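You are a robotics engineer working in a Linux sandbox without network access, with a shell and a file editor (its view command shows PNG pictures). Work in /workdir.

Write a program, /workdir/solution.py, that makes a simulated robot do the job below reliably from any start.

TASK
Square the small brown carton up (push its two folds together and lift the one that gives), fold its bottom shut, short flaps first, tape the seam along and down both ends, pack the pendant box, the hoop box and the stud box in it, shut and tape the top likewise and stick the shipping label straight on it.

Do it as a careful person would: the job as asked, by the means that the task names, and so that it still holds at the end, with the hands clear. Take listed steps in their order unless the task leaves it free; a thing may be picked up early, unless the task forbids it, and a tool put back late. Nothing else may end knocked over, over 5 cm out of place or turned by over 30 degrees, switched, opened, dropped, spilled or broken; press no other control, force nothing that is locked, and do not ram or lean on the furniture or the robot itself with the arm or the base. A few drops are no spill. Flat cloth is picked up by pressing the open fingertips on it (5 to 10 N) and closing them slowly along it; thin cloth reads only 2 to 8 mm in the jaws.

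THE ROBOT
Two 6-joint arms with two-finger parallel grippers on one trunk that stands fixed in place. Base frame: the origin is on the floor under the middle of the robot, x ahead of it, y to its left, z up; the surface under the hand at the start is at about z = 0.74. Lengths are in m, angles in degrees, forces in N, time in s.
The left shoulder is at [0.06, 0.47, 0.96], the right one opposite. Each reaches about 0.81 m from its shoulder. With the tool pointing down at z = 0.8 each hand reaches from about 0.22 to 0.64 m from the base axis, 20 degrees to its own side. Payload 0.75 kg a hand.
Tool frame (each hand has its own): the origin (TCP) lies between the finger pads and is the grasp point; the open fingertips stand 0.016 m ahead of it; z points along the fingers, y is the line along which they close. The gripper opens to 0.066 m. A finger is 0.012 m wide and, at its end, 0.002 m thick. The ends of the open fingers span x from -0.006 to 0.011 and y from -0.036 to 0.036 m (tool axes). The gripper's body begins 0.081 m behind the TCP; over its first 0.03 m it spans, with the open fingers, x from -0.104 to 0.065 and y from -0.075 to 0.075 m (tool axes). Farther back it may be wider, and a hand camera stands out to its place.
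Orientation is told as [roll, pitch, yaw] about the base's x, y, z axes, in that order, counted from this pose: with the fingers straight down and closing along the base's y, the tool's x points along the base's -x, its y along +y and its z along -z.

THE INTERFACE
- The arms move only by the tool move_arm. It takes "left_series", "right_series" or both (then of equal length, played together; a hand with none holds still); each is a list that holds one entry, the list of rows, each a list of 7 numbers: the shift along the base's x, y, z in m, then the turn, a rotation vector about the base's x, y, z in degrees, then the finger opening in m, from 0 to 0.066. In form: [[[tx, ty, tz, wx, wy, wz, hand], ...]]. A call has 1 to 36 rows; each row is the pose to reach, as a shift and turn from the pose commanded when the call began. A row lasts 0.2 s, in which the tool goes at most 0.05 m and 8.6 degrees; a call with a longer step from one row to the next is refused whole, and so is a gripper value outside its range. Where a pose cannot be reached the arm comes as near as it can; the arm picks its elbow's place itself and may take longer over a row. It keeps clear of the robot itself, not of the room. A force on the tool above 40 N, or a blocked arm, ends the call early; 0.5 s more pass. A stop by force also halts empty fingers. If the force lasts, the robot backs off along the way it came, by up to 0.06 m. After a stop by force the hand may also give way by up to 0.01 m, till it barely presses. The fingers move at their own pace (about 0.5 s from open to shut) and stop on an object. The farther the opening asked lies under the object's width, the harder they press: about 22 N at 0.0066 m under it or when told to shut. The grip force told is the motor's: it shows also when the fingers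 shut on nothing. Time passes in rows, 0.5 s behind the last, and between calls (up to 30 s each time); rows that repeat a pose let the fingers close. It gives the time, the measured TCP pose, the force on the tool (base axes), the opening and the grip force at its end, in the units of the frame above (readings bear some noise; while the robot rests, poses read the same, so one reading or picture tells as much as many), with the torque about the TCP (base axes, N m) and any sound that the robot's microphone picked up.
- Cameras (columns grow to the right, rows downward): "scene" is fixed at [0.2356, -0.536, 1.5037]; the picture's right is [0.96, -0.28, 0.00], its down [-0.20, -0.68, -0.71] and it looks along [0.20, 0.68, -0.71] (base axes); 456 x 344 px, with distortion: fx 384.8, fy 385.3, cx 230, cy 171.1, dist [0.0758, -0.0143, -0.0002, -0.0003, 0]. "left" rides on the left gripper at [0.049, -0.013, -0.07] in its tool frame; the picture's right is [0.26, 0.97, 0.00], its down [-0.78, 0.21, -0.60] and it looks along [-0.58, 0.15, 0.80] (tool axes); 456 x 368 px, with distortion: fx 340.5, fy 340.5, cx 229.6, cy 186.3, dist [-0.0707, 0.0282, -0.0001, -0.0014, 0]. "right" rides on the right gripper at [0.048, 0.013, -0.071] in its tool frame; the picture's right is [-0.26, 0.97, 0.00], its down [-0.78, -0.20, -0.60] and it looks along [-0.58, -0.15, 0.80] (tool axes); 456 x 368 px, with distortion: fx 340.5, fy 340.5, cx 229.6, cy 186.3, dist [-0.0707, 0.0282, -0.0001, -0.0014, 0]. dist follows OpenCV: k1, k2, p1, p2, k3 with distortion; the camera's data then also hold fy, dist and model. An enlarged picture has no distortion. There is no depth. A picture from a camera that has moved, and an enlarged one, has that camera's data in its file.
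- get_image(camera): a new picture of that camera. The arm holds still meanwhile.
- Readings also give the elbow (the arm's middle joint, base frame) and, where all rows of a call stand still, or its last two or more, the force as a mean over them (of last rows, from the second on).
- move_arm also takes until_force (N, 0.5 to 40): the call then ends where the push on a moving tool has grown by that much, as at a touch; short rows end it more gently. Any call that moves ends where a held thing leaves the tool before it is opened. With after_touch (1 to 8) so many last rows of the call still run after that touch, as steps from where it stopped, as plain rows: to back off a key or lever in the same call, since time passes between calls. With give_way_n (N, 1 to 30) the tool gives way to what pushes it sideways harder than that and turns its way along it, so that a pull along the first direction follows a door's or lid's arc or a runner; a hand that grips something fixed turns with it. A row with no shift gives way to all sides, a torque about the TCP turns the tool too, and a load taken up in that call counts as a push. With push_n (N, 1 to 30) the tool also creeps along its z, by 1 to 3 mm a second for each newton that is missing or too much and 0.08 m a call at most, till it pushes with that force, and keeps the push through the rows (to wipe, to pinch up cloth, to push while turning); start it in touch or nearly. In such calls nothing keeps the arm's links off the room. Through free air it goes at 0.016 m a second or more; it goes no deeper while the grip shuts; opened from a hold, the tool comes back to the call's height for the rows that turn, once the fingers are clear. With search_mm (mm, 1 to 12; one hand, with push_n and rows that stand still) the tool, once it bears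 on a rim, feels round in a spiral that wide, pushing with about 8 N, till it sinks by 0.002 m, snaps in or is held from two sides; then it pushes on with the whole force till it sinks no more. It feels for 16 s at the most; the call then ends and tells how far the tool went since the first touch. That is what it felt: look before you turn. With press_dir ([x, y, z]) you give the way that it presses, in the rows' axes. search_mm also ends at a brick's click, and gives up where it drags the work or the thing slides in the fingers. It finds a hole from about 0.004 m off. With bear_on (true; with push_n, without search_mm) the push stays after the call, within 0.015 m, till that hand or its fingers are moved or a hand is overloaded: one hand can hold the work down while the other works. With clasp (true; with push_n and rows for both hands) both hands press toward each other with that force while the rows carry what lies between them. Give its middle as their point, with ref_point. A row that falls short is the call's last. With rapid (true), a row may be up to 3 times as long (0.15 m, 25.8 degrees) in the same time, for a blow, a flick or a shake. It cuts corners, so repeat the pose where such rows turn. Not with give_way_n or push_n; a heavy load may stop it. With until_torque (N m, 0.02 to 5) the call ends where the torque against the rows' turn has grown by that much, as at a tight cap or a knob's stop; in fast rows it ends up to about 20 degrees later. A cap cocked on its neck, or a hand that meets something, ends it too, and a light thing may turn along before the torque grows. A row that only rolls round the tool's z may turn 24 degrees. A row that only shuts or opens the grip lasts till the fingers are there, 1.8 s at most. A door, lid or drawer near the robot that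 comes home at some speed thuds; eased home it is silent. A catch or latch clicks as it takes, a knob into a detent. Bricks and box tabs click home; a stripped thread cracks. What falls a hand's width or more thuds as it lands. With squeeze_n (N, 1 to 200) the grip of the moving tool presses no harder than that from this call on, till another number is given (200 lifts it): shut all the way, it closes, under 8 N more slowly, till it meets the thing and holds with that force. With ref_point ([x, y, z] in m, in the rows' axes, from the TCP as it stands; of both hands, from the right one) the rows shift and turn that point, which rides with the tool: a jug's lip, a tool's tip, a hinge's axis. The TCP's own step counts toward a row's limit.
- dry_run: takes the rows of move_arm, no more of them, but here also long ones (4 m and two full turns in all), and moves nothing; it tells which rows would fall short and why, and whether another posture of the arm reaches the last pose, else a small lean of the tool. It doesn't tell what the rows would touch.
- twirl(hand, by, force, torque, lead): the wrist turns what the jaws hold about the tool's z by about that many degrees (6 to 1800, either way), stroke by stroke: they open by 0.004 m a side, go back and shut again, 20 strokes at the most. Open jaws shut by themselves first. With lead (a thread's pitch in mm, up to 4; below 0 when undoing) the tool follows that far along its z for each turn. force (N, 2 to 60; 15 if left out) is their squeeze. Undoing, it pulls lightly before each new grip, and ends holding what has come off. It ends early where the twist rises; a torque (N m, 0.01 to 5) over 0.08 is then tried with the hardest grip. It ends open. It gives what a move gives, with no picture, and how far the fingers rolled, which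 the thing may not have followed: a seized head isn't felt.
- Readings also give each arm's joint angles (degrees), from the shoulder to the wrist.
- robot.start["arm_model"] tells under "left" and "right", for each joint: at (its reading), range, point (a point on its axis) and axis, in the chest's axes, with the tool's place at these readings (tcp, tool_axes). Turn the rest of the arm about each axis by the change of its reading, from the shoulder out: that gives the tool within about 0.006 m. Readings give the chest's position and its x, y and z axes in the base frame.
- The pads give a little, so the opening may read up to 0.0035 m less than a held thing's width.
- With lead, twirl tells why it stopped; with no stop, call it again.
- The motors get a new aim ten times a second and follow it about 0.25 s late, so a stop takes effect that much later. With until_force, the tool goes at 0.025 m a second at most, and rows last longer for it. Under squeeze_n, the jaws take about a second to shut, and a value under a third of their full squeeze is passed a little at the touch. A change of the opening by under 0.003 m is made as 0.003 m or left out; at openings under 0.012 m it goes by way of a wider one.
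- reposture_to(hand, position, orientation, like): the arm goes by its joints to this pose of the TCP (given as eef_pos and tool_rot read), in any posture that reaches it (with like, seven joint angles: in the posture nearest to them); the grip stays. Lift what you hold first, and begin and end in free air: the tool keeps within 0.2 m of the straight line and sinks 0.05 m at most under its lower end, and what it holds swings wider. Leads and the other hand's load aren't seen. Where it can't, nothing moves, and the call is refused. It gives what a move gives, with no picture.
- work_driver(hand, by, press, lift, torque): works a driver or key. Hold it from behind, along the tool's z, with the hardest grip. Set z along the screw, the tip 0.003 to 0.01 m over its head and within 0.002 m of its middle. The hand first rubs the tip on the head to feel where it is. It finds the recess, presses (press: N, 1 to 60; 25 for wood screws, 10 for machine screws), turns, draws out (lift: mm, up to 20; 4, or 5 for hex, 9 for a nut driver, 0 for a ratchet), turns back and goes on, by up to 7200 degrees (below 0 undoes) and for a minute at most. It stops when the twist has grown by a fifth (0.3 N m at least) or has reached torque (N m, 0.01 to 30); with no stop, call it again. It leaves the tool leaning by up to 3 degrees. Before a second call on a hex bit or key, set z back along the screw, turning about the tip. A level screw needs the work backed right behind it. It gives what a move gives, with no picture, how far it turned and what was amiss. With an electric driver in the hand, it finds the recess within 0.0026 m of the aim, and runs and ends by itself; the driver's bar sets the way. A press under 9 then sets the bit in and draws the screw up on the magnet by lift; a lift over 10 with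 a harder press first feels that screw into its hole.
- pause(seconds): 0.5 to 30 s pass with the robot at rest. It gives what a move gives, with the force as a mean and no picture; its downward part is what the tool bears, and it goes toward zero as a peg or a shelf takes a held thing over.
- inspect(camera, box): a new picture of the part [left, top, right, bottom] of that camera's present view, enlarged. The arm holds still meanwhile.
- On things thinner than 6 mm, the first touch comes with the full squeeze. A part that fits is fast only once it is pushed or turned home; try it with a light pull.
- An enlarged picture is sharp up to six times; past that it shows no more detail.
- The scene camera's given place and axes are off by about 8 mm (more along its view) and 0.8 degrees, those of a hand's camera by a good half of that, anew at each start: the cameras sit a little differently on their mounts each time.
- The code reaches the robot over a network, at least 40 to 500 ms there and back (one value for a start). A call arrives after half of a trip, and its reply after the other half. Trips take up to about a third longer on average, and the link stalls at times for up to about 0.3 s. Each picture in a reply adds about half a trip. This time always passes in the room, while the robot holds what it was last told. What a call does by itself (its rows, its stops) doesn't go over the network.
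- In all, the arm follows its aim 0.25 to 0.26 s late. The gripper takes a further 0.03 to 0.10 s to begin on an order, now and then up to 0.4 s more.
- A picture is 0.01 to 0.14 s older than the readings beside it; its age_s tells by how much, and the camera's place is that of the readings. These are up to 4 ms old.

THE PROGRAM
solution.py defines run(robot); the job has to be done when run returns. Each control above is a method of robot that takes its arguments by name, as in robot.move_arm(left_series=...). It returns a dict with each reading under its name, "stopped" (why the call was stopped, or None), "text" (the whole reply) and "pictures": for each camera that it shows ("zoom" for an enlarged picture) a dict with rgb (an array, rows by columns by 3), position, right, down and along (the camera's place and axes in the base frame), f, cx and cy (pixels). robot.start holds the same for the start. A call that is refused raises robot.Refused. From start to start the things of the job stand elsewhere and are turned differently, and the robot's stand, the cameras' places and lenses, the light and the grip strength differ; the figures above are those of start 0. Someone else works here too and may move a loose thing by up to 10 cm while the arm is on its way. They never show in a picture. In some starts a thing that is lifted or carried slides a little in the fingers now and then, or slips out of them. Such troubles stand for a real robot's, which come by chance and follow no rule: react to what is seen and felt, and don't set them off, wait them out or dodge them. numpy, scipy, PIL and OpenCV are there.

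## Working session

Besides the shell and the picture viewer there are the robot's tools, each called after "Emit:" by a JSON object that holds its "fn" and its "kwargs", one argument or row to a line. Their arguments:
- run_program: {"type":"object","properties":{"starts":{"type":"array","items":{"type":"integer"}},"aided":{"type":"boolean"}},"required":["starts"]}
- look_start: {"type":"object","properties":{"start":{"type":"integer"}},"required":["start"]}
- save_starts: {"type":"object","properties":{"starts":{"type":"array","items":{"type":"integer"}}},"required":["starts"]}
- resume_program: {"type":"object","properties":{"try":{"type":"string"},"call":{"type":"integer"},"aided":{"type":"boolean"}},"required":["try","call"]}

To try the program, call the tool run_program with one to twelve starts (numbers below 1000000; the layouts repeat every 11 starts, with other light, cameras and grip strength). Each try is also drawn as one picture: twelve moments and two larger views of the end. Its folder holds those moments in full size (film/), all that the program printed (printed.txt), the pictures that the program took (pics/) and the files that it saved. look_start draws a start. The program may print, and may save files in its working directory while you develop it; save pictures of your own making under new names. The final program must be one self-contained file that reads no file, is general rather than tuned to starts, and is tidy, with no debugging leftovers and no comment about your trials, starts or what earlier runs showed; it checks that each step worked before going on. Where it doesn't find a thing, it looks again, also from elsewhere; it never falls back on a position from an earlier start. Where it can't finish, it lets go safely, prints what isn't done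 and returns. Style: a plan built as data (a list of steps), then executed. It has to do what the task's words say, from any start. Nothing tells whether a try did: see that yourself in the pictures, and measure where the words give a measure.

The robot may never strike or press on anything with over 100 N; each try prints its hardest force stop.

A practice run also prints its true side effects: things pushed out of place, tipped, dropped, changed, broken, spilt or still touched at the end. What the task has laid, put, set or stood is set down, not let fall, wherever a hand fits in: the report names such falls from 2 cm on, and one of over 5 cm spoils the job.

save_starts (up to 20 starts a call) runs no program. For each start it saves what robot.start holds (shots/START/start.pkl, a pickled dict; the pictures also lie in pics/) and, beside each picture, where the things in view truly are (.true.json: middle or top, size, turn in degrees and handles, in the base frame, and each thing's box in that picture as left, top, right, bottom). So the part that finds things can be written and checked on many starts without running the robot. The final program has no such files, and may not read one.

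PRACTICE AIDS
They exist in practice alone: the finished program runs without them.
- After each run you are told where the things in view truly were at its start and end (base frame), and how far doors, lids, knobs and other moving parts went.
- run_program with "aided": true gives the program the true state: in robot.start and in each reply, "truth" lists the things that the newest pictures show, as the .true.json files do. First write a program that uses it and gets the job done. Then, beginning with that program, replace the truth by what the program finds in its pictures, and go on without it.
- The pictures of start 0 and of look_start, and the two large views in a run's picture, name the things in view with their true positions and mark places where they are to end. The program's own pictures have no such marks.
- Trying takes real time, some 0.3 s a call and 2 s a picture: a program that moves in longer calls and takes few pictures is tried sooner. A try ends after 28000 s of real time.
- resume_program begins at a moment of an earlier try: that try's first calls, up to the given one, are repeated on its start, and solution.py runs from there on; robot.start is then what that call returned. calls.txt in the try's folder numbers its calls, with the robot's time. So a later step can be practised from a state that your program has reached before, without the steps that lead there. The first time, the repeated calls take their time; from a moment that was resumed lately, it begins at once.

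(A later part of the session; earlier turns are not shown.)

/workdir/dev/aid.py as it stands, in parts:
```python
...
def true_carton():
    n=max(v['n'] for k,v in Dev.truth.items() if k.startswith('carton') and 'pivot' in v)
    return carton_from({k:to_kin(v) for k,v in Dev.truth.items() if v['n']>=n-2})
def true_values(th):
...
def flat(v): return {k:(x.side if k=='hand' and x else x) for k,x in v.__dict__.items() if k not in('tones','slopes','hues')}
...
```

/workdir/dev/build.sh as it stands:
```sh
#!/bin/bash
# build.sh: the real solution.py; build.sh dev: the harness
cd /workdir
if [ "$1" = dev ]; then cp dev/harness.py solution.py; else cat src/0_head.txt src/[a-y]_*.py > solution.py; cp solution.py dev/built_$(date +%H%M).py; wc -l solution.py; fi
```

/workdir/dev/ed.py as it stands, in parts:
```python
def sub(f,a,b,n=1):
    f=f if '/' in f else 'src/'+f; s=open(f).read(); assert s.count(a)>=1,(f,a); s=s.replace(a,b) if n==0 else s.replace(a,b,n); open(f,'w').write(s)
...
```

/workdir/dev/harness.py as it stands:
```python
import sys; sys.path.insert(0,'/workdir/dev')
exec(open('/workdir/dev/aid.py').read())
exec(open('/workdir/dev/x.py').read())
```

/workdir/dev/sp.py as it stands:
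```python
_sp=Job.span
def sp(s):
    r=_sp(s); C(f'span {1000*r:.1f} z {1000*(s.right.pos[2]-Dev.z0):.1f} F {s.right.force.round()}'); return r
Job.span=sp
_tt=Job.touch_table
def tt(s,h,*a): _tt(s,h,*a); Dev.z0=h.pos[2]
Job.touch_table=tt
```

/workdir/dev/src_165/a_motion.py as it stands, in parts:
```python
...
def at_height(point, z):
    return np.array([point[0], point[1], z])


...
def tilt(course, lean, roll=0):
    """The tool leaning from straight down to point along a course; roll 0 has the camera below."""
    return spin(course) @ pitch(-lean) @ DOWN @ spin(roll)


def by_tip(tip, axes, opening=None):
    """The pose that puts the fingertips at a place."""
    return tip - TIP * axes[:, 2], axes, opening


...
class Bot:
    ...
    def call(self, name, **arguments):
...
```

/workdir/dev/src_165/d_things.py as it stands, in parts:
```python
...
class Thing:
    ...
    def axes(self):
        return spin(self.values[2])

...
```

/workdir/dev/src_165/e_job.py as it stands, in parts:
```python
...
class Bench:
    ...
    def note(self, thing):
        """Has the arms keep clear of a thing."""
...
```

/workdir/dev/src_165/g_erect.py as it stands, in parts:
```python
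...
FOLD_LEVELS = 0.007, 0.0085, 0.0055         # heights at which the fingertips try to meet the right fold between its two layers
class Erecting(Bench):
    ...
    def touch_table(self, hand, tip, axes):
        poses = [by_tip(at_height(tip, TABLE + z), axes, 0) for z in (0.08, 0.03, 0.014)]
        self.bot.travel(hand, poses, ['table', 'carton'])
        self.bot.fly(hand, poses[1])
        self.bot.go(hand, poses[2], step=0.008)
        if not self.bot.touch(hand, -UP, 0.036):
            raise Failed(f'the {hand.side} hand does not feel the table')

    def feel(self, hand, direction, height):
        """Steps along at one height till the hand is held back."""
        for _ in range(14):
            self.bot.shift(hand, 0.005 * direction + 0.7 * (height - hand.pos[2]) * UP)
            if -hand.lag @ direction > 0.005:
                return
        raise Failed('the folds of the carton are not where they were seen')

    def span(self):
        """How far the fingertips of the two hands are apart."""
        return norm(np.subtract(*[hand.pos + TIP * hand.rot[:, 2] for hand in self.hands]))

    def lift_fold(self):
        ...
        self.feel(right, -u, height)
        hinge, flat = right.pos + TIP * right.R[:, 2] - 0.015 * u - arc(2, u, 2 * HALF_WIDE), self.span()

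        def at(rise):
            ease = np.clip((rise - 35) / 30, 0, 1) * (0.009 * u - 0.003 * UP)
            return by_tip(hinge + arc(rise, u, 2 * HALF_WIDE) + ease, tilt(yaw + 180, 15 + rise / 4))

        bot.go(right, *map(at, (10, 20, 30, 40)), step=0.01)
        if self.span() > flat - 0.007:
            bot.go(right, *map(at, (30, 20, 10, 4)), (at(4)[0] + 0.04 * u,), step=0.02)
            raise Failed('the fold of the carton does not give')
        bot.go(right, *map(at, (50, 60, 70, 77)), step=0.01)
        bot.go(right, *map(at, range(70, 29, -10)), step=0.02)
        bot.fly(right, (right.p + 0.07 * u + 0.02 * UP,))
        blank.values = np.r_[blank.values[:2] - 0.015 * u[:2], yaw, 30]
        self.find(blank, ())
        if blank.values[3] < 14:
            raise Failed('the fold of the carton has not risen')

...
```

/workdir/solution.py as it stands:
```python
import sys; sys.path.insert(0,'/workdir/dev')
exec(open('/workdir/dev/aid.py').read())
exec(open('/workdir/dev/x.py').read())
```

```bash
cd /workdir && dev/build.sh >/dev/null; for s in 1080 1082; do sed -n "/== 2 /,\$p" runs/166_start$s/log.txt | cut -c1-170; done
```

```text
== 2 ('see_blank',) done: call 150 t 212 rss 220
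  f15 carton sl q0.68 [0.447 0.26 ] [-68, 2] err [-2, 1, 0, 0] 3s
  f16 carton sl q0.64 [0.353 0.046] [-79, 2] err [-1, 2, 0, 0] 3s
  f17 carton sl q0.70 [0.355 0.041] [-79, 2] err [1, -3, 0, 0] 1s
  f18 carton sl q0.64 [0.359 0.038] [-87, 2] err [-1, 0, 1, 0] 3s
== 3 ('slide_blank',) done: call 175 t 252 rss 197
 179 touch_:61 l [0.352 0.164 0.784] lag [-1  0 -1] F [ 0 -1  4] w 0.0000 | c [ 0.362 -0.037  0.746] yaw -89 phi 2 
 181 touch_:62 l [0.353 0.165 0.767] lag [ 0  2 -2] F [-2  0  4] w 0.0000 | c [ 0.362 -0.037  0.746] yaw -89 phi 2 
 187 touch(5) l [0.354 0.165 0.757] lag [0 1 3] F [-11  10  14] w 0.0000 | c [ 0.362 -0.037  0.746] yaw -89 phi 2 
 192 touch_:61 r [ 0.371 -0.237  0.785] lag [-1 -1 -1] F [2 0 3] w 0.0000 | c [ 0.362 -0.037  0.746] yaw -89 phi 2 
 194 touch_:62 r [ 0.369 -0.236  0.768] lag [-2  0 -1] F [-1 -1  3] w 0.0000 | c [ 0.362 -0.037  0.746] yaw -89 phi 2 
 200 touch(5) r [ 0.369 -0.236  0.757] lag [-3  0  3] F [-8 -8 18] w 0.0000 | c [ 0.362 -0.037  0.746] yaw -89 phi 2 
 202 lift_f:90 r [ 0.369 -0.236  0.763] lag [-2  0 -1] F [ 4  1 -6] w 0.0000 | c [ 0.362 -0.037  0.746] yaw -89 phi 2 
 211 feel(8) r [ 0.374 -0.205  0.762] lag [ 4 -9 -3] F [ -6 -11   2] w 0.0000 | c [ 0.364 -0.024  0.746] yaw -88 phi 2 
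 span 359.4 z 5.4 F [ -6. -11.   2.] c [ 0.364 -0.024  0.746] yaw -88 phi 2 
 214 lift_f:98 r [ 0.382 -0.17   0.855] lag [ 11 -11   2] F [-1 -8 -1] w 0.0000 | c [ 0.369 -0.006  0.793] yaw -87 phi 42 
 span 337.7 z 97.5 F [-1. -8. -1.] c [ 0.369 -0.006  0.793] yaw -87 phi 42 
 217 lift_f:102 r [ 0.376 -0.091  0.902] lag [ 8 -3  4] F [ -6 -10   7] w 0.0000 | c [0.366 0.034 0.818] yaw -87 phi 79 
 219 lift_f:103 r [ 0.383 -0.186  0.832] lag [ 11 -14   0] F [ 1 -9  8] w 0.0000 | c [ 0.37  -0.014  0.781] yaw -86 phi 30 
 221 lift_f:104 r [ 0.376 -0.242  0.853] lag [1 0 1] F [ 7  4 -3] w 0.0000 | c [ 0.368 -0.018  0.776] yaw -88 phi 25 
  f19 carton sr q0.75 [0.365 0.048] [-88, 26] err [0, -2, 0, 1] 1s
== 4 ('lift_fold',) done: call 225 t 291 rss 193
END t 291
== 2 ('see_blank',) done: call 162 t 228 rss 322
  f16 carton sl q0.69 [0.423 0.37 ] [-127, 2] err [0, 3, 0, 0] 1s
  f17 carton sl q0.65 [0.324 0.032] [-100, 1] err [0, -2, 0, -1] 3s
  f18 carton sl q0.63 [0.324 0.037] [-100, 2] err [0, 3, 0, 0] 3s
  f19 carton sl q0.61 [0.315 0.033] [-97, 1] err [0, -2, 0, -1] 3s
  f20 carton sl q0.57 [0.31  0.036] [-95, 2] err [-5, 1, 2, 0] 3s
  f21 carton sl q0.63 [0.316 0.034] [-96, 1] err [0, -2, 0, -1] 3s
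== 3 ('slide_blank',) done: call 200 t 286 rss 322
 204 touch_:61 l [0.33  0.16  0.784] lag [ 0  2 -1] F [ 0 -1  3] w 0.0000 | c [ 0.307 -0.039  0.746] yaw -96 phi 2 
 206 touch_:62 l [0.327 0.161 0.767] lag [-3  3 -2] F [-4  2  4] w 0.0000 | c [ 0.307 -0.039  0.746] yaw -96 phi 2 
 212 touch(5) l [0.33  0.158 0.756] lag [0 0 2] F [-9  9 14] w 0.0000 | c [ 0.307 -0.039  0.746] yaw -96 phi 2 
 217 touch_:61 r [ 0.283 -0.241  0.784] lag [-3 -2 -1] F [2 1 3] w 0.0000 | c [ 0.307 -0.039  0.746] yaw -96 phi 2 
 219 touch_:62 r [ 0.28  -0.24   0.767] lag [-5 -1 -2] F [-3 -2  4] w 0.0000 | c [ 0.307 -0.039  0.746] yaw -96 phi 2 
 224 touch(4) r [ 0.281 -0.24   0.758] lag [-4 -1  0] F [-9 -8 18] w 0.0000 | c [ 0.307 -0.039  0.746] yaw -96 phi 2 
 226 lift_f:90 r [ 0.283 -0.238  0.765] lag [-3  1  0] F [ 2  2 -5] w 0.0000 | c [ 0.307 -0.039  0.746] yaw -96 phi 2 
 235 feel(8) r [ 0.293 -0.209  0.763] lag [  3 -10  -3] F [ -6 -15   5] w 0.0000 | c [ 0.309 -0.029  0.746] yaw -97 phi 2 
 span 359.6 z 5.2 F [ -6. -15.   5.] c [ 0.309 -0.029  0.746] yaw -97 phi 2 
 238 lift_f:98 r [ 0.308 -0.173  0.857] lag [10 -9  4] F [ -1 -13   3] w 0.0000 | c [ 0.316 -0.009  0.794] yaw -96 phi 42 
 span 337.9 z 99.0 F [ -1. -13.   3.] c [ 0.316 -0.008  0.794] yaw -96 phi 42 
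 241 lift_f:102 r [ 0.315 -0.095  0.904] lag [ 9 -2  5] F [-3 -8  6] w 0.0000 | c [0.321 0.031 0.818] yaw -96 phi 80 
 243 lift_f:103 r [ 0.306 -0.191  0.83 ] lag [ 10 -14  -2] F [  0 -13  11] w 0.0000 | c [ 0.315 -0.018  0.78 ] yaw -97 phi 29 
 245 lift_f:104 r [ 0.29  -0.244  0.855] lag [0 2 3] F [ 4  5 -3] w 0.0000 | c [ 0.315 -0.022  0.776] yaw -97 phi 25 
  f22 carton sr q0.57 [0.321 0.045] [-97, 27] err [-2, -1, 0, 2] 8s
== 4 ('lift_fold',) done: call 249 t 332 rss 322
END t 332
```

```bash
cd /workdir && cat > dev/lf.py <<'E'
UNTIL=S_('lift_fold'); Dev.attempts=1
def attempt(self,up,rlean,push=0.015,top=30):
    bot,left,right,blank=self.bot,self.left,self.right,self.blank
    blank.values=true_values(blank); self.note(blank)
    yaw,u=blank.values[2],blank.axes[:,0]
    self.touch_table(right,blank.centre+0.27*u,tilt(yaw+180,rlean))
    z0=right.pos[2]; height=z0+up
    bot.go(right,(at_height(right.p,height),))
    try: self.feel(right,-u,height)
    except Failed:
        print(f'TRY rlean {rlean} up {up*1000:.1f} no contact'); bot.fly(right,(right.p+0.03*UP,),(right.p+0.08*u+0.03*UP,)); bot.call('get_image',camera='scene'); return
    z1=right.pos[2]
    hinge=right.pos+TIP*right.R[:,2]-push*u-arc(2,u,2*HALF_WIDE)
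    def at(rise): return by_tip(hinge+arc(rise,u,2*HALF_WIDE),tilt(yaw+180,rlean+rise/4))
    s0=self.span()
    try: bot.go(right,*map(at,(10,20,top)),step=0.01)
    except Failed as e: print('   ',e)
    bot.call('get_image',camera='scene'); o,R,phi,_=true_carton()
    print(f'TRY rlean {rlean} up {up*1000:.1f} push {push} z0 {1000*z0:.1f} got {1000*(z1-z0):.1f} span {1000*(self.span()-s0):.1f} lag {-1000*right.lag@u:.0f} phi {phi:.0f} tip {np.degrees(np.arccos(abs(R[2]).max())):.0f}')
    bot.go(right,*map(at,(20,10,4)),step=0.02); bot.fly(right,(right.p+0.04*u+0.03*UP,))
    bot.call('get_image',camera='scene')
def lift_fold(self):
    blank=self.blank; self.bot.call('get_image',camera='scene'); blank.values=true_values(blank)
    self.touch_table(self.left,blank.centre-0.12*blank.axes[:,0],tilt(blank.values[2],19,180))
    for c in COMBOS:
        attempt(self,*c)
        if true_carton()[2]>2.6: print('opened',true_carton()[2]); break
Job.lift_fold=lift_fold
E
cat > dev/x.py <<'E'
COMBOS=[(up/1000,l) for l in (15,28) for up in (11,9.5,8,6.5,5,3.5,2)]
exec(open('/workdir/dev/lf.py').read())
E
dev/build.sh dev
```

```text
(no output)
```

Emit:
{"fn": "resume_program", "kwargs": {
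  "try": "166_start1080",
  "call": 175,
  "aided": true
}}

```text
start 1080: the program ran to its end; ended at 392 s after 167 calls; force stops 0; side effects: order carton is still touched; picture: runs/167_start1080/film.png
truly, at the start (base frame, m): small brown carton middle [0.449, 0.245, 0.742], turned -64.0 degrees; pendant box middle [0.477, -0.168, 0.757], turned 6.0 degrees; small brown carton inside top [0.413, 0.228, 0.819], turned -64.0 degrees; hoop box middle [0.354, 0.016, 0.757], turned -90.0 degrees; stud box middle [0.539, -0.058, 0.757], turned -76.0 degrees; shipping label middle [0.619, -0.081, 0.815], turned -91.0 degrees; small brown carton left bottom flap middle [0.366, 0.233, 0.748], turned to 0.0 degrees (shut 90.0, open 0.0); small brown carton front bottom flap middle [0.373, 0.209, 0.742], turned to -0.0 degrees (shut 90.0, open 0.0); small brown carton left wall middle [0.438, 0.268, 0.748], turned to 2.0 degrees (shut 90.0, open 0.0); small brown carton back bottom flap middle [0.438, 0.074, 0.751], turned to 0.0 degrees (shut 90.0, open 0.0); small brown carton left top flap middle [0.51, 0.303, 0.748], turned to 0.0 degrees (shut 90.0, open 0.0); small brown carton back wall middle [0.514, 0.11, 0.751], turned to 178.0 degrees (shut 90.0, open 0.0); small brown carton front top flap middle [0.524, 0.282, 0.742], turned to -0.0 degrees (shut 90.0, open 0.0); small brown carton back top flap middle [0.589, 0.147, 0.751], turned to 0.0 degrees (shut 90.0, open 0.0); red tape gun middle [0.504, 0.504, 0.769], turned 10.0 degrees; label feeder middle [0.657, -0.082, 0.777], turned -91.0 degrees
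truly, at the end (base frame, m): small brown carton middle [0.368, 0.048, 0.745], turned -88.0 degrees; small brown carton inside top [0.328, 0.044, 0.822], turned -88.0 degrees; hoop box middle [0.364, -0.385, 0.757], turned -90.0 degrees; stud box middle [0.363, -0.496, 0.757], turned -91.0 degrees; shipping label middle [0.619, -0.081, 0.815], turned -91.0 degrees; small brown carton left wall middle [0.367, 0.073, 0.756], turned to 5.0 degrees (shut 90.0, open 0.0); small brown carton left top flap middle [0.447, 0.076, 0.756], turned to 0.0 degrees (shut 90.0, open 0.0); small brown carton right wall middle [0.375, -0.127, 0.746], turned to 5.0 degrees (shut 90.0, open 0.0); small brown carton left bottom flap middle [0.287, 0.07, 0.756], turned to 0.0 degrees (shut 90.0, open 0.0); small brown carton front top flap middle [0.451, 0.051, 0.745], turned to 0.0 degrees (shut 90.0, open 0.0); small brown carton back wall middle [0.374, -0.102, 0.757], turned to 175.0 degrees (shut 90.0, open 0.0); small brown carton right bottom flap middle [0.295, -0.13, 0.746], turned to 0.0 degrees (shut 90.0, open 0.0); small brown carton front bottom flap middle [0.284, 0.045, 0.745], turned to 0.1 degrees (shut 90.0, open 0.0); small brown carton right top flap middle [0.455, -0.124, 0.746], turned to 0.0 degrees (shut 90.0, open 0.0); small brown carton back bottom flap middle [0.29, -0.105, 0.757], turned to 0.0 degrees (shut 90.0, open 0.0); small brown carton back top flap middle [0.457, -0.098, 0.757], turned to 0.0 degrees (shut 90.0, open 0.0)
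truly, parts that move: small brown carton left bottom flap turns from 90 (shut) to 0 (open) degrees: 0 at the start, 0 to 0 on the way, 0 at the end; small brown carton front bottom flap turns from 90 (shut) to 0 (open) degrees: -0 at the start, -0 to 0.1 on the way, 0.1 at the end; small brown carton left wall turns from 90 (shut) to 0 (open) degrees: 2 at the start, 2 to 30.5 on the way, 5 at the end; small brown carton back bottom flap turns from 90 (shut) to 0 (open) degrees: 0 at the start, 0 to 0 on the way, 0 at the end; small brown carton left top flap turns from 90 (shut) to 0 (open) degrees: 0 at the start, 0 to 0 on the way, 0 at the end; small brown carton back wall turns from 90 (shut) to 0 (open) degrees: 178 at the start, 149.5 to 178 on the way, 175 at the end; small brown carton front top flap turns from 90 (shut) to 0 (open) degrees: -0 at the start, -0 to 0.1 on the way, 0 at the end; small brown carton back top flap turns from 90 (shut) to 0 (open) degrees: 0 at the start, 0 to 0 on the way, 0 at the end
END t 392
```

```bash
cd /workdir && cat $(ls -d runs/*_start1080 | tail -1)/log.txt | cut -c1-160
```

```text
resumed 166_start1080/mark_03_ 0.06
TRY rlean 15 up 11.0 no contact
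TRY rlean 15 up 9.5 no contact
TRY rlean 15 up 8.0 no contact
TRY rlean 15 up 6.5 push 0.015 z0 757.0 got 6.3 span -28.2 lag 2 phi 2 tip 2
TRY rlean 15 up 5.0 push 0.015 z0 757.1 got 5.2 span -28.1 lag 2 phi 2 tip 2
TRY rlean 15 up 3.5 push 0.015 z0 757.0 got 1.7 span -28.1 lag 1 phi 2 tip 2
TRY rlean 15 up 2.0 push 0.015 z0 756.9 got 1.0 span -11.1 lag -13 phi 30 tip 2
opened 5.0
== 4 ('lift_fold',) done: call 342 t 392 rss 102
END t 392
```

```bash
cd /workdir && dev/build.sh > /dev/null; grep -H "TRY\|span " runs/15[6-9]*/log.txt runs/16[01]*/log.txt | cut -c6-175 | head -40; grep -n "ATTEMPTS\|FOLD_LEVELS\|lifts" src/*.py
```

```text
158_start1071/log.txt: TRY lean 19 (19.5) up 3.0 got 1.1 rlean 14.5 span -1.4 F [ -3. -20.  -2.] c [ 0.321 -0.025  0.78 ] yaw -94 tip 11 phi 2 
158_start1071/log.txt: TRY lean 19 (19.0) up 5.0 got 4.8 rlean 14.7 span -11.3 F [ -2. -13.  -1.] c [ 0.322 -0.016  0.781] yaw -96 phi 30 
159_start1071/log.txt: TRY lean 19 (18.8) up 9.0 got 6.3 rlean 14.5 span -12.4 F [ -2. -12.  -0.] c [ 0.318 -0.023  0.782] yaw -95 phi 31 
160_start1071/log.txt: TRY lean 23 (23.9) up 3.0 got 0.6 rlean 14.7 span -1.6 F [ -3. -20.  -1.] c [ 0.319 -0.029  0.78 ] yaw -94 tip 11 phi 2 
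160_start1071/log.txt: TRY lean 16 (16.4) up 3.0 got 1.4 rlean 14.3 span -1.9 F [ -4. -19.  -2.] c [ 0.323 -0.023  0.779] yaw -94 tip 11 phi 2 
160_start1071/log.txt: TRY lean 13 (13.1) up 3.0 got 1.8 rlean 14.5 span -1.5 F [ -4. -20.  -3.] c [ 0.328 -0.01   0.777] yaw -95 tip 10 phi 2 
160_start1071/log.txt: TRY lean 10 (9.9) up 3.0 got 1.9 rlean 14.4 span -2.1 F [ -4. -20.  -3.] c [ 0.332 -0.008  0.78 ] yaw -95 tip 11 phi 2 
160_start1071/log.txt: TRY lean 7 (6.8) up 3.0 got 2.0 rlean 14.0 span -1.1 F [ -4. -21.  -2.] c [ 0.338 -0.004  0.777] yaw -95 tip 10 phi 2 
161_start1071/log.txt: span 360.1 z 0.2 F [ -6. -14.   7.] c [ 0.313 -0.031  0.746] yaw -94 phi 2 
161_start1071/log.txt: span 358.3 z 86.3 F [ -4. -27.   2.] c [ 0.325 -0.016  0.79 ] yaw -93 tip 15 phi 2 
161_start1071/log.txt:RETRY 232 ('lift_fold',) Failed('the fold of the carton does not give') g:101
161_start1071/log.txt: span 360.1 z 5.4 F [ -6. -11.   6.] c [ 0.315 -0.022  0.746] yaw -95 phi 2 
161_start1071/log.txt: span 339.0 z 97.2 F [  1. -10.   1.] c [ 0.321 -0.002  0.793] yaw -95 phi 41 
src/g_erect.py:7:FOLD_LEVELS = 0.007, 0.0085, 0.0055         # heights at which the fingertips try to meet the right fold between its two layers
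src/g_erect.py:11:    lifts = 0       # how often the fold has been tried
src/g_erect.py:79:        """Pushes the folds together and lifts the right one, which gives; the two folds then come nearer to each other."""
src/g_erect.py:88:        height = right.pos[2] + FOLD_LEVELS[self.lifts % len(FOLD_LEVELS)]
src/g_erect.py:89:        self.lifts += 1
src/y_plan.py:8:        for _ in range(ATTEMPTS):
src/y_plan.py:19:ATTEMPTS = 4
```

```bash
cd /workdir && for d in runs/1[3-6][0-9]_start*; do [ -f $d/log.txt ] && continue; [ -f $d/printed.txt ] && cut -c1-60 $d/printed.txt | sed 's/[0-9]\+/N/g' | sed "s|^|${d:5:3} |"; done | grep -v "^163" | awk '{r=$1; $1=""; c[$0]++; R[$0]=R[$0]" "r} END{for(k in c) print c[k],k," |",R[k]}' | sort -rn | cut -c1-150; for d in runs/1[3-6][0-9]_start*; do [ -f $d/log.txt ] || echo ${d:5:3}; done | sort | uniq -c | tr '\n' ' '
```

```text
7  take_gun: stopped in row N (left hand): the held thing left  |  131 138 148 148 156 162 165
5  pack: stopped in row N (right hand): the held thing left the  |  148 148 153 155 165
4  survey: stopped (left hand): the force on the tool passed it  |  148 148 148 148
4  clear_boxes: the hoop box is not to be seen  |  138 138 138 138
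3  place_for_taping: the carton is not to be seen  |  132 132 132
3  pack: no hand gets at the hoop box  |  132 132 132
2  time_s: N.N  |  133 149
2  pack: the pendant box is not in the hand  |  131 137
2  overbend: the carton has sprung back  |  162 162
2  lift_fold: the fold of the carton has not risen  |  165 165
2  lift_fold: the carton is not to be seen  |  156 165
2  lift_fold: stopped in row N (right hand): the arm was block  |  132 156
1  ~~~~~~~~~~~~~~~~~~~^^^^^^^^^^^^  |  138
1  ~~~~~~~~^^^  |  138
1  ~~~~~~^^^^^^^  |  138
1  {'name': 'small brown carton', 'centre': [N.N, N.N, N.N  |  133
1  {'name': 'small brown carton right wall', 'centre': [N.N,  |  133
1  {'name': 'small brown carton right bottom flap', 'centre': [  |  133
1  {'name': 'small brown carton left wall', 'centre': [N.N, N  |  133
1  {'name': 'small brown carton left top flap', 'centre': [N.N  |  133
1  {'name': 'small brown carton left bottom flap', 'centre': [N  |  133
1  {'name': 'small brown carton front top flap', 'centre': [N.N  |  133
1  {'name': 'small brown carton front bottom flap', 'centre': [  |  133
1  {'name': 'small brown carton back wall', 'centre': [N.N, N  |  133
1  {'name': 'small brown carton back top flap', 'centre': [N.N  |  133
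1  {'name': 'small brown carton back bottom flap', 'centre': [N  |  133
1  {'name': 'red tape gun', 'centre': [N.N, -N.N, N.N], '  |  133
1  stops so far: N, the hardest at N N  |  149
1  stopped in row N (right hand): the force on the tool passed  |  133
1  stopped (left hand): the force on the tool passed its limit  |  149
1  slide_blank: the flat carton does not slide into place  |  165
1  run_tape: the tape gun has slipped out of the hand  |  132
1  right_tool_rot: [-N.N, N.N, -N.N]  |  133
1  right_tool_rot: [-N.N, -N.N, -N.N]  |  149
1  right_joint angles: [N.N, N.N, N.N, N.N, -N.N, N.N, -N  |  133
1  right_joint angles: [-N.N, -N.N, N.N, N.N, -N.N, N.N, -  |  149
1  right_gripper_width: N.N  |  149
1  right_grip_force: N.N  |  149
1  right_ft_torque: [-N.N, N.N, N.N]  |  133
1  right_ft_torque: [-N.N, N.N, -N.N]  |  149
1  right_ft_force: [N.N, N.N, N.N]  |  133
1  right_ft_force: [N.N, -N.N, -N.N]  |  149
1  right_elbow: [-N.N, -N.N, N.N]  |  149
1  right_eef_pos: [N.N, N.N, N.N]  |  133
1  right_eef_pos: [N.N, -N.N, N.N]  |  149
1  restore_gun: the tape gun did not lie where it was  |  137
1  place_for_folding: the carton is not to be seen  |  156
1  pack: the stud box does not get down into the carton  |  155
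1  pack: the hoop box is not in the hand  |  132
1  pack: stopped in row N (right hand): the force on the tool p  |  137
1  overbend: the right hand cannot reach [N.N N.N N.N]  |  165
1  lift_fold: stopped in row N (right hand): the force on the  |  156
1  left_tool_rot: [N.N, N.N, -N.N]  |  149
1  left_tool_rot: [-N.N, -N.N, -N.N]  |  133
1  left_joint angles: [N.N, N.N, N.N, N.N, -N.N, N.N, N.N  |  133
1  left_joint angles: [-N.N, -N.N, N.N, N.N, -N.N, N.N, -N  |  149
1  left_gripper_width: N.N  |  149
1  left_grip_force: N.N  |  149
1  left_ft_torque: [N.N, N.N, -N.N]  |  149
1  left_ft_force: [N.N, N.N, -N.N]  |  149
1  left_ft_force: [N.N, -N.N, -N.N]  |  133
1  left_elbow: [N.N, N.N, N.N]  |  149
1  left_eef_pos: [N.N, N.N, N.N]  |  149
1  left_eef_pos: [N.N, -N.N, N.N]  |  133
1  lay_gun: stopped (left hand): the held thing left the tool;  |  137
1  if not job.do(steps):  |  138
1  got = runpy.run_path("solution.py")["run"](Robot())  |  138
1  getattr(self, name)(*arguments)  |  138
1  end_tape: the tape gun has slipped out of the hand  |  153
1  chest position: [N.N, -N.N, N.N]  |  149
1  chest axes: [[N.N, N.N, -N.N], [N.N, N.N, N.N], [N.N,  |  149
1  bot.grip(self.way[N], N.N)  |  138
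1  TypeError: 'NoneType' object is not subscriptable  |  138
1  Traceback (most recent call last):  |  138
1  Not done: tape the bottom; put the tape gun back; turn the c  |  132
1  Not done: set the boxes aside; square the carton up; stand t  |  138
1  Not done: pack the hoop box; pack the stud box; fold the top  |  132
1  Not done: find the things; set the boxes aside; square the c  |  148
1  File "solution.py", line N, in take_label  |  138
1  File "solution.py", line N, in run  |  138
1  File "solution.py", line N, in do  |  138
1  File "<frozen runpy>", line N, in _run_module_as_main  |  138
1  File "<frozen runpy>", line N, in _run_code  |  138
      6 131       6 132       1 133       1 135       1 136       6 137       6 138      11 147       6 148       1 149       6 152       6 153       6 155       6 156       6 162       1 163       6 165 
```

```bash
cd /workdir && python3 - <<'E'
exec(open('dev/ed.py').read())
f='src/g_erect.py'
sub(f,"FOLD_LEVELS = 0.007, 0.0085, 0.0055         # heights at which the fingertips try to meet the right fold between its two layers\n","")
sub(f,"    lifts = 0       # how often the fold has been tried\n","    fold_level = 0.0055     # at which the fingertips meet the right fold between its two layers\n")
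sub(f,'''        """Pushes the folds together and lifts the right one, which gives; the two folds then come nearer to each other."""''',
'''        """Pushes the folds together and lifts the right one, which gives; the two folds then come nearer to each other.
        Too high, the fingertips slip over the fold; too low, they lift the carton flat. Another attempt makes up for either."""''')
sub(f,"""        height = right.pos[2] + FOLD_LEVELS[self.lifts % len(FOLD_LEVELS)]
        self.lifts += 1
""","""        height = right.pos[2] + self.fold_level
        self.fold_level = max(self.fold_level - 0.0015, 0.002)
""")
sub(f,"""        if self.span() > flat - 0.007:
""","""        if self.span() > flat - 0.007:
            self.fold_level += 0.003
""")
sub('src/y_plan.py','ATTEMPTS = 4','ATTEMPTS = 6')
E
cat src/f_boxes.py src/j_pack.py
```

```text
# ---------------------------------------------------------------- the boxes

BOX_GRIP = LID - 0.002      # the TCP's height on a box


class Boxes(Bench):
    def holds_box(self, hand):
        return BOX[1] - 0.008 < hand.width < BOX[1] + 0.005

    def grips_box(self, hand, pose):
        """Goes down round a box and shuts the fingers, unless one lands on the lid. Without the box it goes up again."""
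        bot = self.bot
        bot.fly(hand, (pose[0] + 0.028 * UP,), step=0.02)
        bot.settle({hand: hand.p})
        bot.go(hand, pose, step=0.008)
        if hand.pos[2] < pose[0][2] + 0.008:
            bot.grip(hand, 0)
            if self.holds_box(hand):
                return True
            bot.grip(hand, OPEN)
        bot.fly(hand, (pose[0] + 0.08 * UP,))
        return False

    def lays_flat(self, box):
        """Looks whether a box has got onto its side, and if so rolls it back onto its bottom."""
        def route(hand, swing, way, lean):
            top, axes, back = tipped.centre, tilt(tipped.values[2] + way, lean), spin(swing) @ out
            edge, swung = at_height(top, TABLE) + BOX[2] / 2 * back, spin(swing) @ axes
            rolls = [turn(angle * np.cross(UP, back)) for angle in (0, 15, 30, 42)]
            rolling = [(edge + roll @ (top - edge), roll @ swung) for roll in rolls]
            return [(top + 0.06 * UP, axes, OPEN), (top, axes), (top + 0.015 * UP,), (None, swung), *rolling,
                    (rolling[-1][0] + 0.05 * rolls[-1] @ UP,)]

        self.park()
        views = self.glance(box) + [view for aside in (0, 40, -40) for view in self.peers(box, self.hands, aside)]
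        tipped = TippedBox(box.name)
        tipped.values = box.values
        box.update(views)
        if not tipped.update(views) or tipped.quality < box.quality:
            return False
        out = tipped.underside(views)
        options = list(itertools.product(self.hands[::-1], (0, 45, -45, 90, -90), (0, 180), (0, 15, -15, 28)))
        hand, (_, grip, *rolling, away) = self.approach(tipped, route, options, [*self.boxes, 'carton'])
        self.bot.go(hand, grip, step=0.008)
        self.bot.grip(hand, 0)
        self.bot.go(hand, *rolling, step=0.006, swing=4)
        box.values = np.r_[hand.pos[:2], heading(hand.rot[:, 1]) - 90]
        self.bot.grip(hand, 0.055)
        self.bot.go(hand, away, step=0.005)
        self.park(hand)
        self.find(box)
        return True

    def take_box(self, box, route, options, ignore):
        """Grips a box and gives the route. If that fails, the box is laid flat or drawn out into the open."""
        for attempt in range(4):
            try:
                hand, poses = self.approach(box, route, options, ignore)
            except Failed:
                hand = None
            if hand and self.grips_box(hand, poses[1]):
                return poses
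            if (attempt or not hand) and not self.lays_flat(box):
                way = np.array([self.lane[0], np.clip(box.values[1], -0.6, -0.1), LID]) - box.centre
                way[1] *= abs(way[0]) < 0.07
                self.drag(box, self.hands[::-1], np.zeros(3), LID, [way.clip(-0.07, 0.07)])
        raise Failed(f'the {box.name} does not get into the hand')

    def relay_spot(self, box):
        """A bare spot at which the left hand can leave a box for the right one."""
        def room(spot):
            blocks = [block for name, block in self.bot.blocks.items() if name not in ('table', box.name)]
            return min(0.065, *[block.distance(at_height(spot, TABLE)) for block in blocks])

        return max((np.array([self.edge + 0.12, y]) for y in np.arange(0, -0.17, -0.02)), key=room)

    def move_box(self, box, goal):
        """Carries a box low over the table and sets it down lengthwise to the robot's side."""
        def route(hand, way, lean, roll, end):
            axes = tilt(box.values[2] + way, lean, roll)
            grip, low = at_height(box.centre, BOX_GRIP), BOX_GRIP + 0.019
            return [(grip + 0.08 * UP + 0.04 * axes[:, 0], axes, OPEN), (grip, axes), (at_height(grip, low), axes),
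                    (at_height(via, low), tilt(end, lean, roll)), (at_height(stop, low),), (at_height(stop, BOX_GRIP),)]

        def options(hand):
            return [(hand, way, lean, roll, end) for lean in (0, 15, 28) for roll in (0, 180) for way in (0, 180)
                    for end in (90, -90)]

        ignore = (*self.boxes, 'label', 'carton')
        for _ in range(6):
            if norm(box.centre - at_height(goal, LID)) < 0.02 and abs(wrap(box.values[2] - 90, 180)) < 15:
                return
            beside = box.centre + np.outer([-0.055, 0.055], box.axes[:, 1])
            if self.bot.blocks['label'].distance(beside).min() < 0.005:
                self.drag(box, self.hands[::-1], np.zeros(3), LID, [-0.06 * self.label.axes[:, 0]])
                continue
            hand, via, stop = self.right, self.lane, goal
            if self.choose(route, options(hand), ignore) is None:
                self.park(self.right)
                hand, stop = self.left, self.relay_spot(box)
                via = stop * [1, 0]
            poses = self.take_box(box, route, options(hand), ignore)
            try:
                height = hand.pos[2]
                self.bot.fly(hand, *poses[2:5], step=0.025)
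                self.bot.go(hand, (at_height(hand.p, height + 0.001),), step=0.005)
                box.values = np.r_[stop, 90]
            except Failed:
                box.values = np.r_[hand.pos[:2], heading(hand.rot[:, 1]) - 90]
            self.bot.grip(hand, OPEN)
            self.bot.fly(hand, (hand.p + 0.08 * UP,))
            self.find(box)
            if hand is self.left:
                self.park(hand)
        raise Failed(f'the {box.name} does not get out of the way')

    def clear_boxes(self):
        """Lines the boxes up at the right, to make room for the carton."""
        for y, name in zip((-0.6, -0.49, -0.38), self.queue):
            self.move_box(self.boxes[name], np.array([self.lane[0], y]))
        self.park()


# ---------------------------------------------------------------- packing

FLOOR = 2 * CARD        # of the carton, over the table
PACK_LEAN = 22          # the hand leans so, since its body would else land on the far flap


class Packing(Boxes, Folding):
    def in_carton(self, u, z, bank=0.0, opening=None):
        """The pose inside the carton, with the hand banked so that its body keeps to the middle."""
        n = self.carton.axes[:, 1]
        return at_height(self.on_carton(u, 0.028, 0), z), turn(-bank * n) @ tilt(heading(n), PACK_LEAN), opening

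    def push_box(self, side):
        """Pushes the box beside the fingers against an end wall, by opening them."""
        bot, right, low = self.bot, self.right, LID + FLOOR + 0.003
        bot.fly(right, self.in_carton(0.018 * side, low + 0.034, 3 * side), step=0.008)
        bot.fly(right, self.in_carton(-0.02 * side, low + 0.034, -5 * side, 0.008), step=0.01)
        bot.settle({right: right.p})
        bot.go(right, self.in_carton(-0.022 * side, low, -5 * side), step=0.006)
        bot.go(right, self.in_carton(0, low, 0, OPEN), step=0.002)
        bot.track(right, [self.in_carton(0.01 * side, low, side)] * 2, 0.005, step=0.003)
        bot.go(right, self.in_carton(0, low, 0, 0.05), step=0.005)

    def pack(self, name, side):
        """Sets a box into the carton: at its right end (1), its left end (-1) or between them (0)."""
        bot, right, box, high = self.bot, self.right, self.boxes[name], self.carton.level + FLAP + 0.062

        def inside(z):
            return self.in_carton(0.026 * side, z, 6 * side)

        def route(hand, way):
            axes, grip = tilt(box.values[2] + way, PACK_LEAN), at_height(box.centre, LID) + 0.008 * toward(box.values[2] + way)
            beside, facing, _ = self.in_carton(0.2, LID + 0.02)
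            return [(grip + 0.095 * UP + 0.07 * axes[:, 0], axes, OPEN), (grip, axes), (at_height(grip, LID + 0.06), axes),
                    (at_height(beside, LID + 0.06), facing), (at_height(beside, high),), inside(high), inside(LID + FLOOR)]

        if name not in bot.blocks:
            return
        self.park(self.left)
        self.find(self.carton)
        poses = self.take_box(box, route, [(right, 0), (right, 180)], [*self.boxes, 'carton'])
        low = right.pos[2] + FLOOR + 0.002
        bot.fly(right, poses[2])
        right.taken = poses[:3], right.q
        bot.fly(right, *poses[3:6])
        for z in (high - 0.045, high - 0.075):
            bot.fly(right, inside(z), step=0.012)
        bot.track(right, [inside(low + up) for up in (0.06, 0.042, 0.015, 0)], 0.006, step=0.008)
        if not self.holds_box(right) or right.pos[2] > low + 0.012:
            raise Failed(f'the {name} does not get down into the carton')
        bot.grip(right, OPEN if side else 0.062)
        right.taken = None
        del bot.blocks[name]
        if side:
            self.push_box(side)
        bot.fly(right, self.in_carton(0, low + 0.04), step=0.008)
        bot.fly(right, self.in_carton(0, high), step=0.02)
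```

```bash
cd /workdir && cat > dev/x.py <<'E'
exec(open('/workdir/dev/sp.py').read())
UNTIL=S_('overbend'); Dev.attempts=6; Job.fold_level=0.0105
E
dev/build.sh dev
```

```text
(no output)
```

Emit:
{"fn": "resume_program", "kwargs": {
  "try": "166_start1080",
  "call": 175,
  "aided": true
}}

```text
start 1080: the program ran to its end; ended at 555 s after 223 calls; force stops 0; side effects: none; picture: runs/168_start1080/film.png
truly, at the start (base frame, m): small brown carton middle [0.449, 0.245, 0.742], turned -64.0 degrees; pendant box middle [0.477, -0.168, 0.757], turned 6.0 degrees; small brown carton inside top [0.413, 0.228, 0.819], turned -64.0 degrees; hoop box middle [0.354, 0.016, 0.757], turned -90.0 degrees; stud box middle [0.539, -0.058, 0.757], turned -76.0 degrees; shipping label middle [0.619, -0.081, 0.815], turned -91.0 degrees; small brown carton left bottom flap middle [0.366, 0.233, 0.748], turned to 0.0 degrees (shut 90.0, open 0.0); small brown carton front bottom flap middle [0.373, 0.209, 0.742], turned to -0.0 degrees (shut 90.0, open 0.0); small brown carton left wall middle [0.438, 0.268, 0.748], turned to 2.0 degrees (shut 90.0, open 0.0); small brown carton back bottom flap middle [0.438, 0.074, 0.751], turned to 0.0 degrees (shut 90.0, open 0.0); small brown carton left top flap middle [0.51, 0.303, 0.748], turned to 0.0 degrees (shut 90.0, open 0.0); small brown carton back wall middle [0.514, 0.11, 0.751], turned to 178.0 degrees (shut 90.0, open 0.0); small brown carton front top flap middle [0.524, 0.282, 0.742], turned to -0.0 degrees (shut 90.0, open 0.0); small brown carton back top flap middle [0.589, 0.147, 0.751], turned to 0.0 degrees (shut 90.0, open 0.0); red tape gun middle [0.504, 0.504, 0.769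], turned 10.0 degrees; label feeder middle [0.657, -0.082, 0.777], turned -91.0 degrees
truly, at the end (base frame, m): small brown carton middle [0.359, 0.087, 0.742], turned -87.0 degrees; small brown carton inside top [0.319, 0.085, 0.818], turned -87.0 degrees; hoop box middle [0.364, -0.385, 0.757], turned -90.0 degrees; stud box middle [0.363, -0.496, 0.757], turned -91.0 degrees; shipping label middle [0.619, -0.081, 0.815], turned -91.0 degrees; small brown carton left wall middle [0.354, 0.174, 0.818], turned to 78.9 degrees (shut 90.0, open 0.0); small brown carton left top flap middle [0.434, 0.178, 0.818], turned to 0.0 degrees (shut 90.0, open 0.0); small brown carton left bottom flap middle [0.274, 0.17, 0.818], turned to 0.0 degrees (shut 90.0, open 0.0); small brown carton right wall middle [0.364, -0.029, 0.817], turned to 78.9 degrees (shut 90.0, open 0.0); small brown carton right bottom flap middle [0.285, -0.033, 0.817], turned to 0.0 degrees (shut 90.0, open 0.0); small brown carton right top flap middle [0.444, -0.025, 0.817], turned to -0.0 degrees (shut 90.0, open 0.0); small brown carton back wall middle [0.36, 0.058, 0.893], turned to 101.1 degrees (shut 90.0, open 0.0); red tape gun middle [0.504, 0.504, 0.769], turned 10.0 degrees; small brown carton back bottom flap middle [0.276, 0.054, 0.893], turned to 0.0 degrees (shut 90.0, open 0.0); small brown carton back top flap middle [0.444, 0.062, 0.893], turned to 0.0 degrees (shut 90.0, open 0.0); small brown carton front top flap middle [0.442, 0.091, 0.742], turned to 0.1 degrees (shut 90.0, open 0.0)
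truly, parts that move: small brown carton left bottom flap turns from 90 (shut) to 0 (open) degrees: 0 at the start, 0 to 0 on the way, 0 at the end; small brown carton front bottom flap turns from 90 (shut) to 0 (open) degrees: -0 at the start, -0 to 0.2 on the way, 0.2 at the end; small brown carton left wall turns from 90 (shut) to 0 (open) degrees: 2 at the start, 2 to 135 on the way, 78.9 at the end; small brown carton back bottom flap turns from 90 (shut) to 0 (open) degrees: 0 at the start, 0 to 0 on the way, 0 at the end; small brown carton left top flap turns from 90 (shut) to 0 (open) degrees: 0 at the start, 0 to 0 on the way, 0 at the end; small brown carton back wall turns from 90 (shut) to 0 (open) degrees: 178 at the start, 45 to 178 on the way, 101.1 at the end; small brown carton front top flap turns from 90 (shut) to 0 (open) degrees: -0 at the start, -0 to 0.1 on the way, 0.1 at the end; small brown carton back top flap turns from 90 (shut) to 0 (open) degrees: 0 at the start, 0 to 0 on the way, 0 at the end
RETRY 211 ('lift_fold',) Failed('the folds of the carton are not where they were seen') g:91 g:71
RETRY 255 ('lift_fold',) Failed('the fold of the carton has not risen') g:109
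RETRY 316 ('overbend',) Failed('the right hand cannot reach [0.364 0.114 0.856]') g:140 a:318 a:283 a:306
END t 555
```

```bash
cd /workdir && cat $(ls -d runs/*_start1080 | tail -1)/log.txt | cut -c1-140; sed -i 's/0.0105/0.001/' dev/x.py
```

```text
resumed 166_start1080/mark_03_ 0.06
RETRY 211 ('lift_fold',) Failed('the folds of the carton are not where they were seen') g:91 g:71
  c [ 0.362 -0.028  0.747] yaw -88 phi 2 
  f19 carton s q0.74 [0.359 0.048] [-87, 1] err [-1, 1, 1, -1] 0s
== 2 ('see_blank',) done: call 220 t 300 rss 129
== 3 ('slide_blank',) done: call 221 t 301 rss 129
 span 360.0 z 7.0 F [-7. -9.  2.] c [ 0.362 -0.016  0.746] yaw -88 phi 2 
 span 324.7 z 96.9 F [ 1. -1. -6.] c [ 0.362 -0.017  0.746] yaw -89 phi 2 
  f20 carton sr q0.47 [0.36  0.058] [-88, 3] err [-1, 1, 1, 1] 9s
RETRY 255 ('lift_fold',) Failed('the fold of the carton has not risen') g:109
  c [ 0.362 -0.018  0.746] yaw -89 phi 2 
  f21 carton s q0.76 [0.361 0.058] [-89, 3] err [-1, 2, 0, 1] 0s
== 2 ('see_blank',) done: call 264 t 359 rss 151
== 3 ('slide_blank',) done: call 265 t 360 rss 151
 span 359.5 z 5.7 F [-7. -8.  2.] c [ 0.364 -0.006  0.746] yaw -89 phi 2 
 span 337.7 z 98.0 F [ 1. -7. -1.] c [0.366 0.012 0.793] yaw -89 phi 42 
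  f22 carton sr q0.69 [0.365 0.066] [-89, 26] err [0, -1, 0, 1] 9s
== 4 ('lift_fold',) done: call 300 t 403 rss 152
RETRY 316 ('overbend',) Failed('the right hand cannot reach [0.364 0.114 0.856]') g:140 a:318 a:283 a:306
  c [0.37  0.08  0.818] yaw -88 phi 96 
  f23 carton s q0.73 [0.369 0.137] [-89, 45] err [-1, -1, 0, 1] 5s
== 2 ('see_blank',) done: call 325 t 445 rss 180
  f24 carton sl q0.78 [0.369 0.136] [-89, 40] err [-1, -2, 0, 1] 1s
  f25 carton sl q0.59 [0.355 0.043] [-88, 5] err [1, 1, 0, -2] 9s
== 3 ('slide_blank',) done: call 339 t 471 rss 156
 span 359.6 z 3.5 F [ -6. -13.   4.] c [ 0.356 -0.019  0.754] yaw -88 phi 8 
 span 327.3 z 93.1 F [ 1. -2. -4.] c [0.357 0.003 0.799] yaw -88 phi 47 
  f26 carton sr q0.59 [0.356 0.055] [-88, 21] err [0, 2, 0, -1] 9s
== 4 ('lift_fold',) done: call 377 t 518 rss 155
  f27 carton s q0.71 [0.357 0.089] [-86, 79] err [-1, -1, 1, 0] 0s
== 5 ('overbend',) done: call 398 t 555 rss 155
END t 555
```

Emit:
{"fn": "resume_program", "kwargs": {
  "try": "166_start1080",
  "call": 175,
  "aided": true
}}

```text
start 1080: the program ran to its end; ended at 397 s after 115 calls; force stops 0; side effects: none; picture: runs/169_start1080/film.png
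truly, at the start (base frame, m): small brown carton middle [0.449, 0.245, 0.742], turned -64.0 degrees; pendant box middle [0.477, -0.168, 0.757], turned 6.0 degrees; small brown carton inside top [0.413, 0.228, 0.819], turned -64.0 degrees; hoop box middle [0.354, 0.016, 0.757], turned -90.0 degrees; stud box middle [0.539, -0.058, 0.757], turned -76.0 degrees; shipping label middle [0.619, -0.081, 0.815], turned -91.0 degrees; small brown carton left bottom flap middle [0.366, 0.233, 0.748], turned to 0.0 degrees (shut 90.0, open 0.0); small brown carton front bottom flap middle [0.373, 0.209, 0.742], turned to -0.0 degrees (shut 90.0, open 0.0); small brown carton left wall middle [0.438, 0.268, 0.748], turned to 2.0 degrees (shut 90.0, open 0.0); small brown carton back bottom flap middle [0.438, 0.074, 0.751], turned to 0.0 degrees (shut 90.0, open 0.0); small brown carton left top flap middle [0.51, 0.303, 0.748], turned to 0.0 degrees (shut 90.0, open 0.0); small brown carton back wall middle [0.514, 0.11, 0.751], turned to 178.0 degrees (shut 90.0, open 0.0); small brown carton front top flap middle [0.524, 0.282, 0.742], turned to -0.0 degrees (shut 90.0, open 0.0); small brown carton back top flap middle [0.589, 0.147, 0.751], turned to 0.0 degrees (shut 90.0, open 0.0); red tape gun middle [0.504, 0.504, 0.769], turned 10.0 degrees; label feeder middle [0.657, -0.082, 0.777], turned -91.0 degrees
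truly, at the end (base frame, m): small brown carton middle [0.361, 0.087, 0.742], turned -86.0 degrees; small brown carton inside top [0.322, 0.085, 0.818], turned -86.0 degrees; hoop box middle [0.364, -0.385, 0.757], turned -90.0 degrees; stud box middle [0.363, -0.496, 0.757], turned -91.0 degrees; shipping label middle [0.619, -0.081, 0.815], turned -91.0 degrees; small brown carton left wall middle [0.356, 0.175, 0.818], turned to 78.9 degrees (shut 90.0, open 0.0); small brown carton left top flap middle [0.435, 0.18, 0.818], turned to 0.0 degrees (shut 90.0, open 0.0); small brown carton left bottom flap middle [0.276, 0.17, 0.818], turned to 0.0 degrees (shut 90.0, open 0.0); small brown carton right wall middle [0.368, -0.028, 0.817], turned to 78.9 degrees (shut 90.0, open 0.0); small brown carton right bottom flap middle [0.289, -0.033, 0.817], turned to 0.0 degrees (shut 90.0, open 0.0); small brown carton right top flap middle [0.448, -0.023, 0.817], turned to -0.0 degrees (shut 90.0, open 0.0); small brown carton back wall middle [0.363, 0.059, 0.893], turned to 101.1 degrees (shut 90.0, open 0.0); small brown carton back top flap middle [0.447, 0.064, 0.893], turned to 0.0 degrees (shut 90.0, open 0.0); small brown carton back bottom flap middle [0.279, 0.054, 0.893], turned to 0.0 degrees (shut 90.0, open 0.0); red tape gun middle [0.504, 0.504, 0.769], turned 10.0 degrees; small brown carton front top flap middle [0.445, 0.093, 0.742], turned to 1.1 degrees (shut 90.0, open 0.0)
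truly, parts that move: small brown carton left bottom flap turns from 90 (shut) to 0 (open) degrees: 0 at the start, 0 to 0 on the way, 0 at the end; small brown carton front bottom flap turns from 90 (shut) to 0 (open) degrees: -0 at the start, -0 to 0.2 on the way, 0.2 at the end; small brown carton left wall turns from 90 (shut) to 0 (open) degrees: 2 at the start, 2 to 135 on the way, 78.9 at the end; small brown carton back bottom flap turns from 90 (shut) to 0 (open) degrees: 0 at the start, 0 to 0 on the way, 0 at the end; small brown carton left top flap turns from 90 (shut) to 0 (open) degrees: 0 at the start, 0 to 0 on the way, 0 at the end; small brown carton back wall turns from 90 (shut) to 0 (open) degrees: 178 at the start, 45 to 178 on the way, 101.1 at the end; small brown carton front top flap turns from 90 (shut) to 0 (open) degrees: -0 at the start, -0 to 1.1 on the way, 1.1 at the end; small brown carton back top flap turns from 90 (shut) to 0 (open) degrees: 0 at the start, 0 to 0 on the way, 0 at the end
RETRY 208 ('lift_fold',) Failed('the fold of the carton does not give') g:102
END t 397
```

```bash
cd /workdir && cat $(ls -d runs/*_start1080 | tail -1)/log.txt | cut -c1-140; echo UNTIL=99 > dev/x.py; dev/build.sh
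```

```text
resumed 166_start1080/mark_03_ 0.06
 span 359.5 z 0.1 F [ -6. -10.   4.] c [ 0.362 -0.027  0.746] yaw -88 phi 2 
 span 357.1 z 88.0 F [ -0. -18.  -0.] c [ 0.373 -0.014  0.792] yaw -86 tip 15 phi 2 
RETRY 208 ('lift_fold',) Failed('the fold of the carton does not give') g:102
  c [ 0.367 -0.023  0.746] yaw -88 phi 2 
  f19 carton s q0.76 [0.364 0.052] [-87, 0] err [-1, 1, 1, -2] 0s
== 2 ('see_blank',) done: call 217 t 300 rss 129
  f20 carton sl q0.62 [0.364 0.051] [-88, 2] err [-1, 0, 1, 0] 3s
  f21 carton sl q0.66 [0.352 0.04 ] [-87, 2] err [-1, 0, 1, 0] 3s
== 3 ('slide_blank',) done: call 232 t 323 rss 161
 span 360.0 z 4.2 F [-6. -9.  3.] c [ 0.355 -0.024  0.746] yaw -88 phi 2 
 span 338.7 z 96.3 F [ 0. -9. -1.] c [ 0.359 -0.006  0.792] yaw -87 phi 41 
  f22 carton sr q0.69 [0.356 0.047] [-87, 27] err [0, -3, 0, 2] 1s
== 4 ('lift_fold',) done: call 268 t 360 rss 149
  f23 carton s q0.70 [0.359 0.09 ] [-85, 79] err [-1, -1, 1, 0] 0s
== 5 ('overbend',) done: call 290 t 397 rss 158
END t 397
2429 solution.py
```

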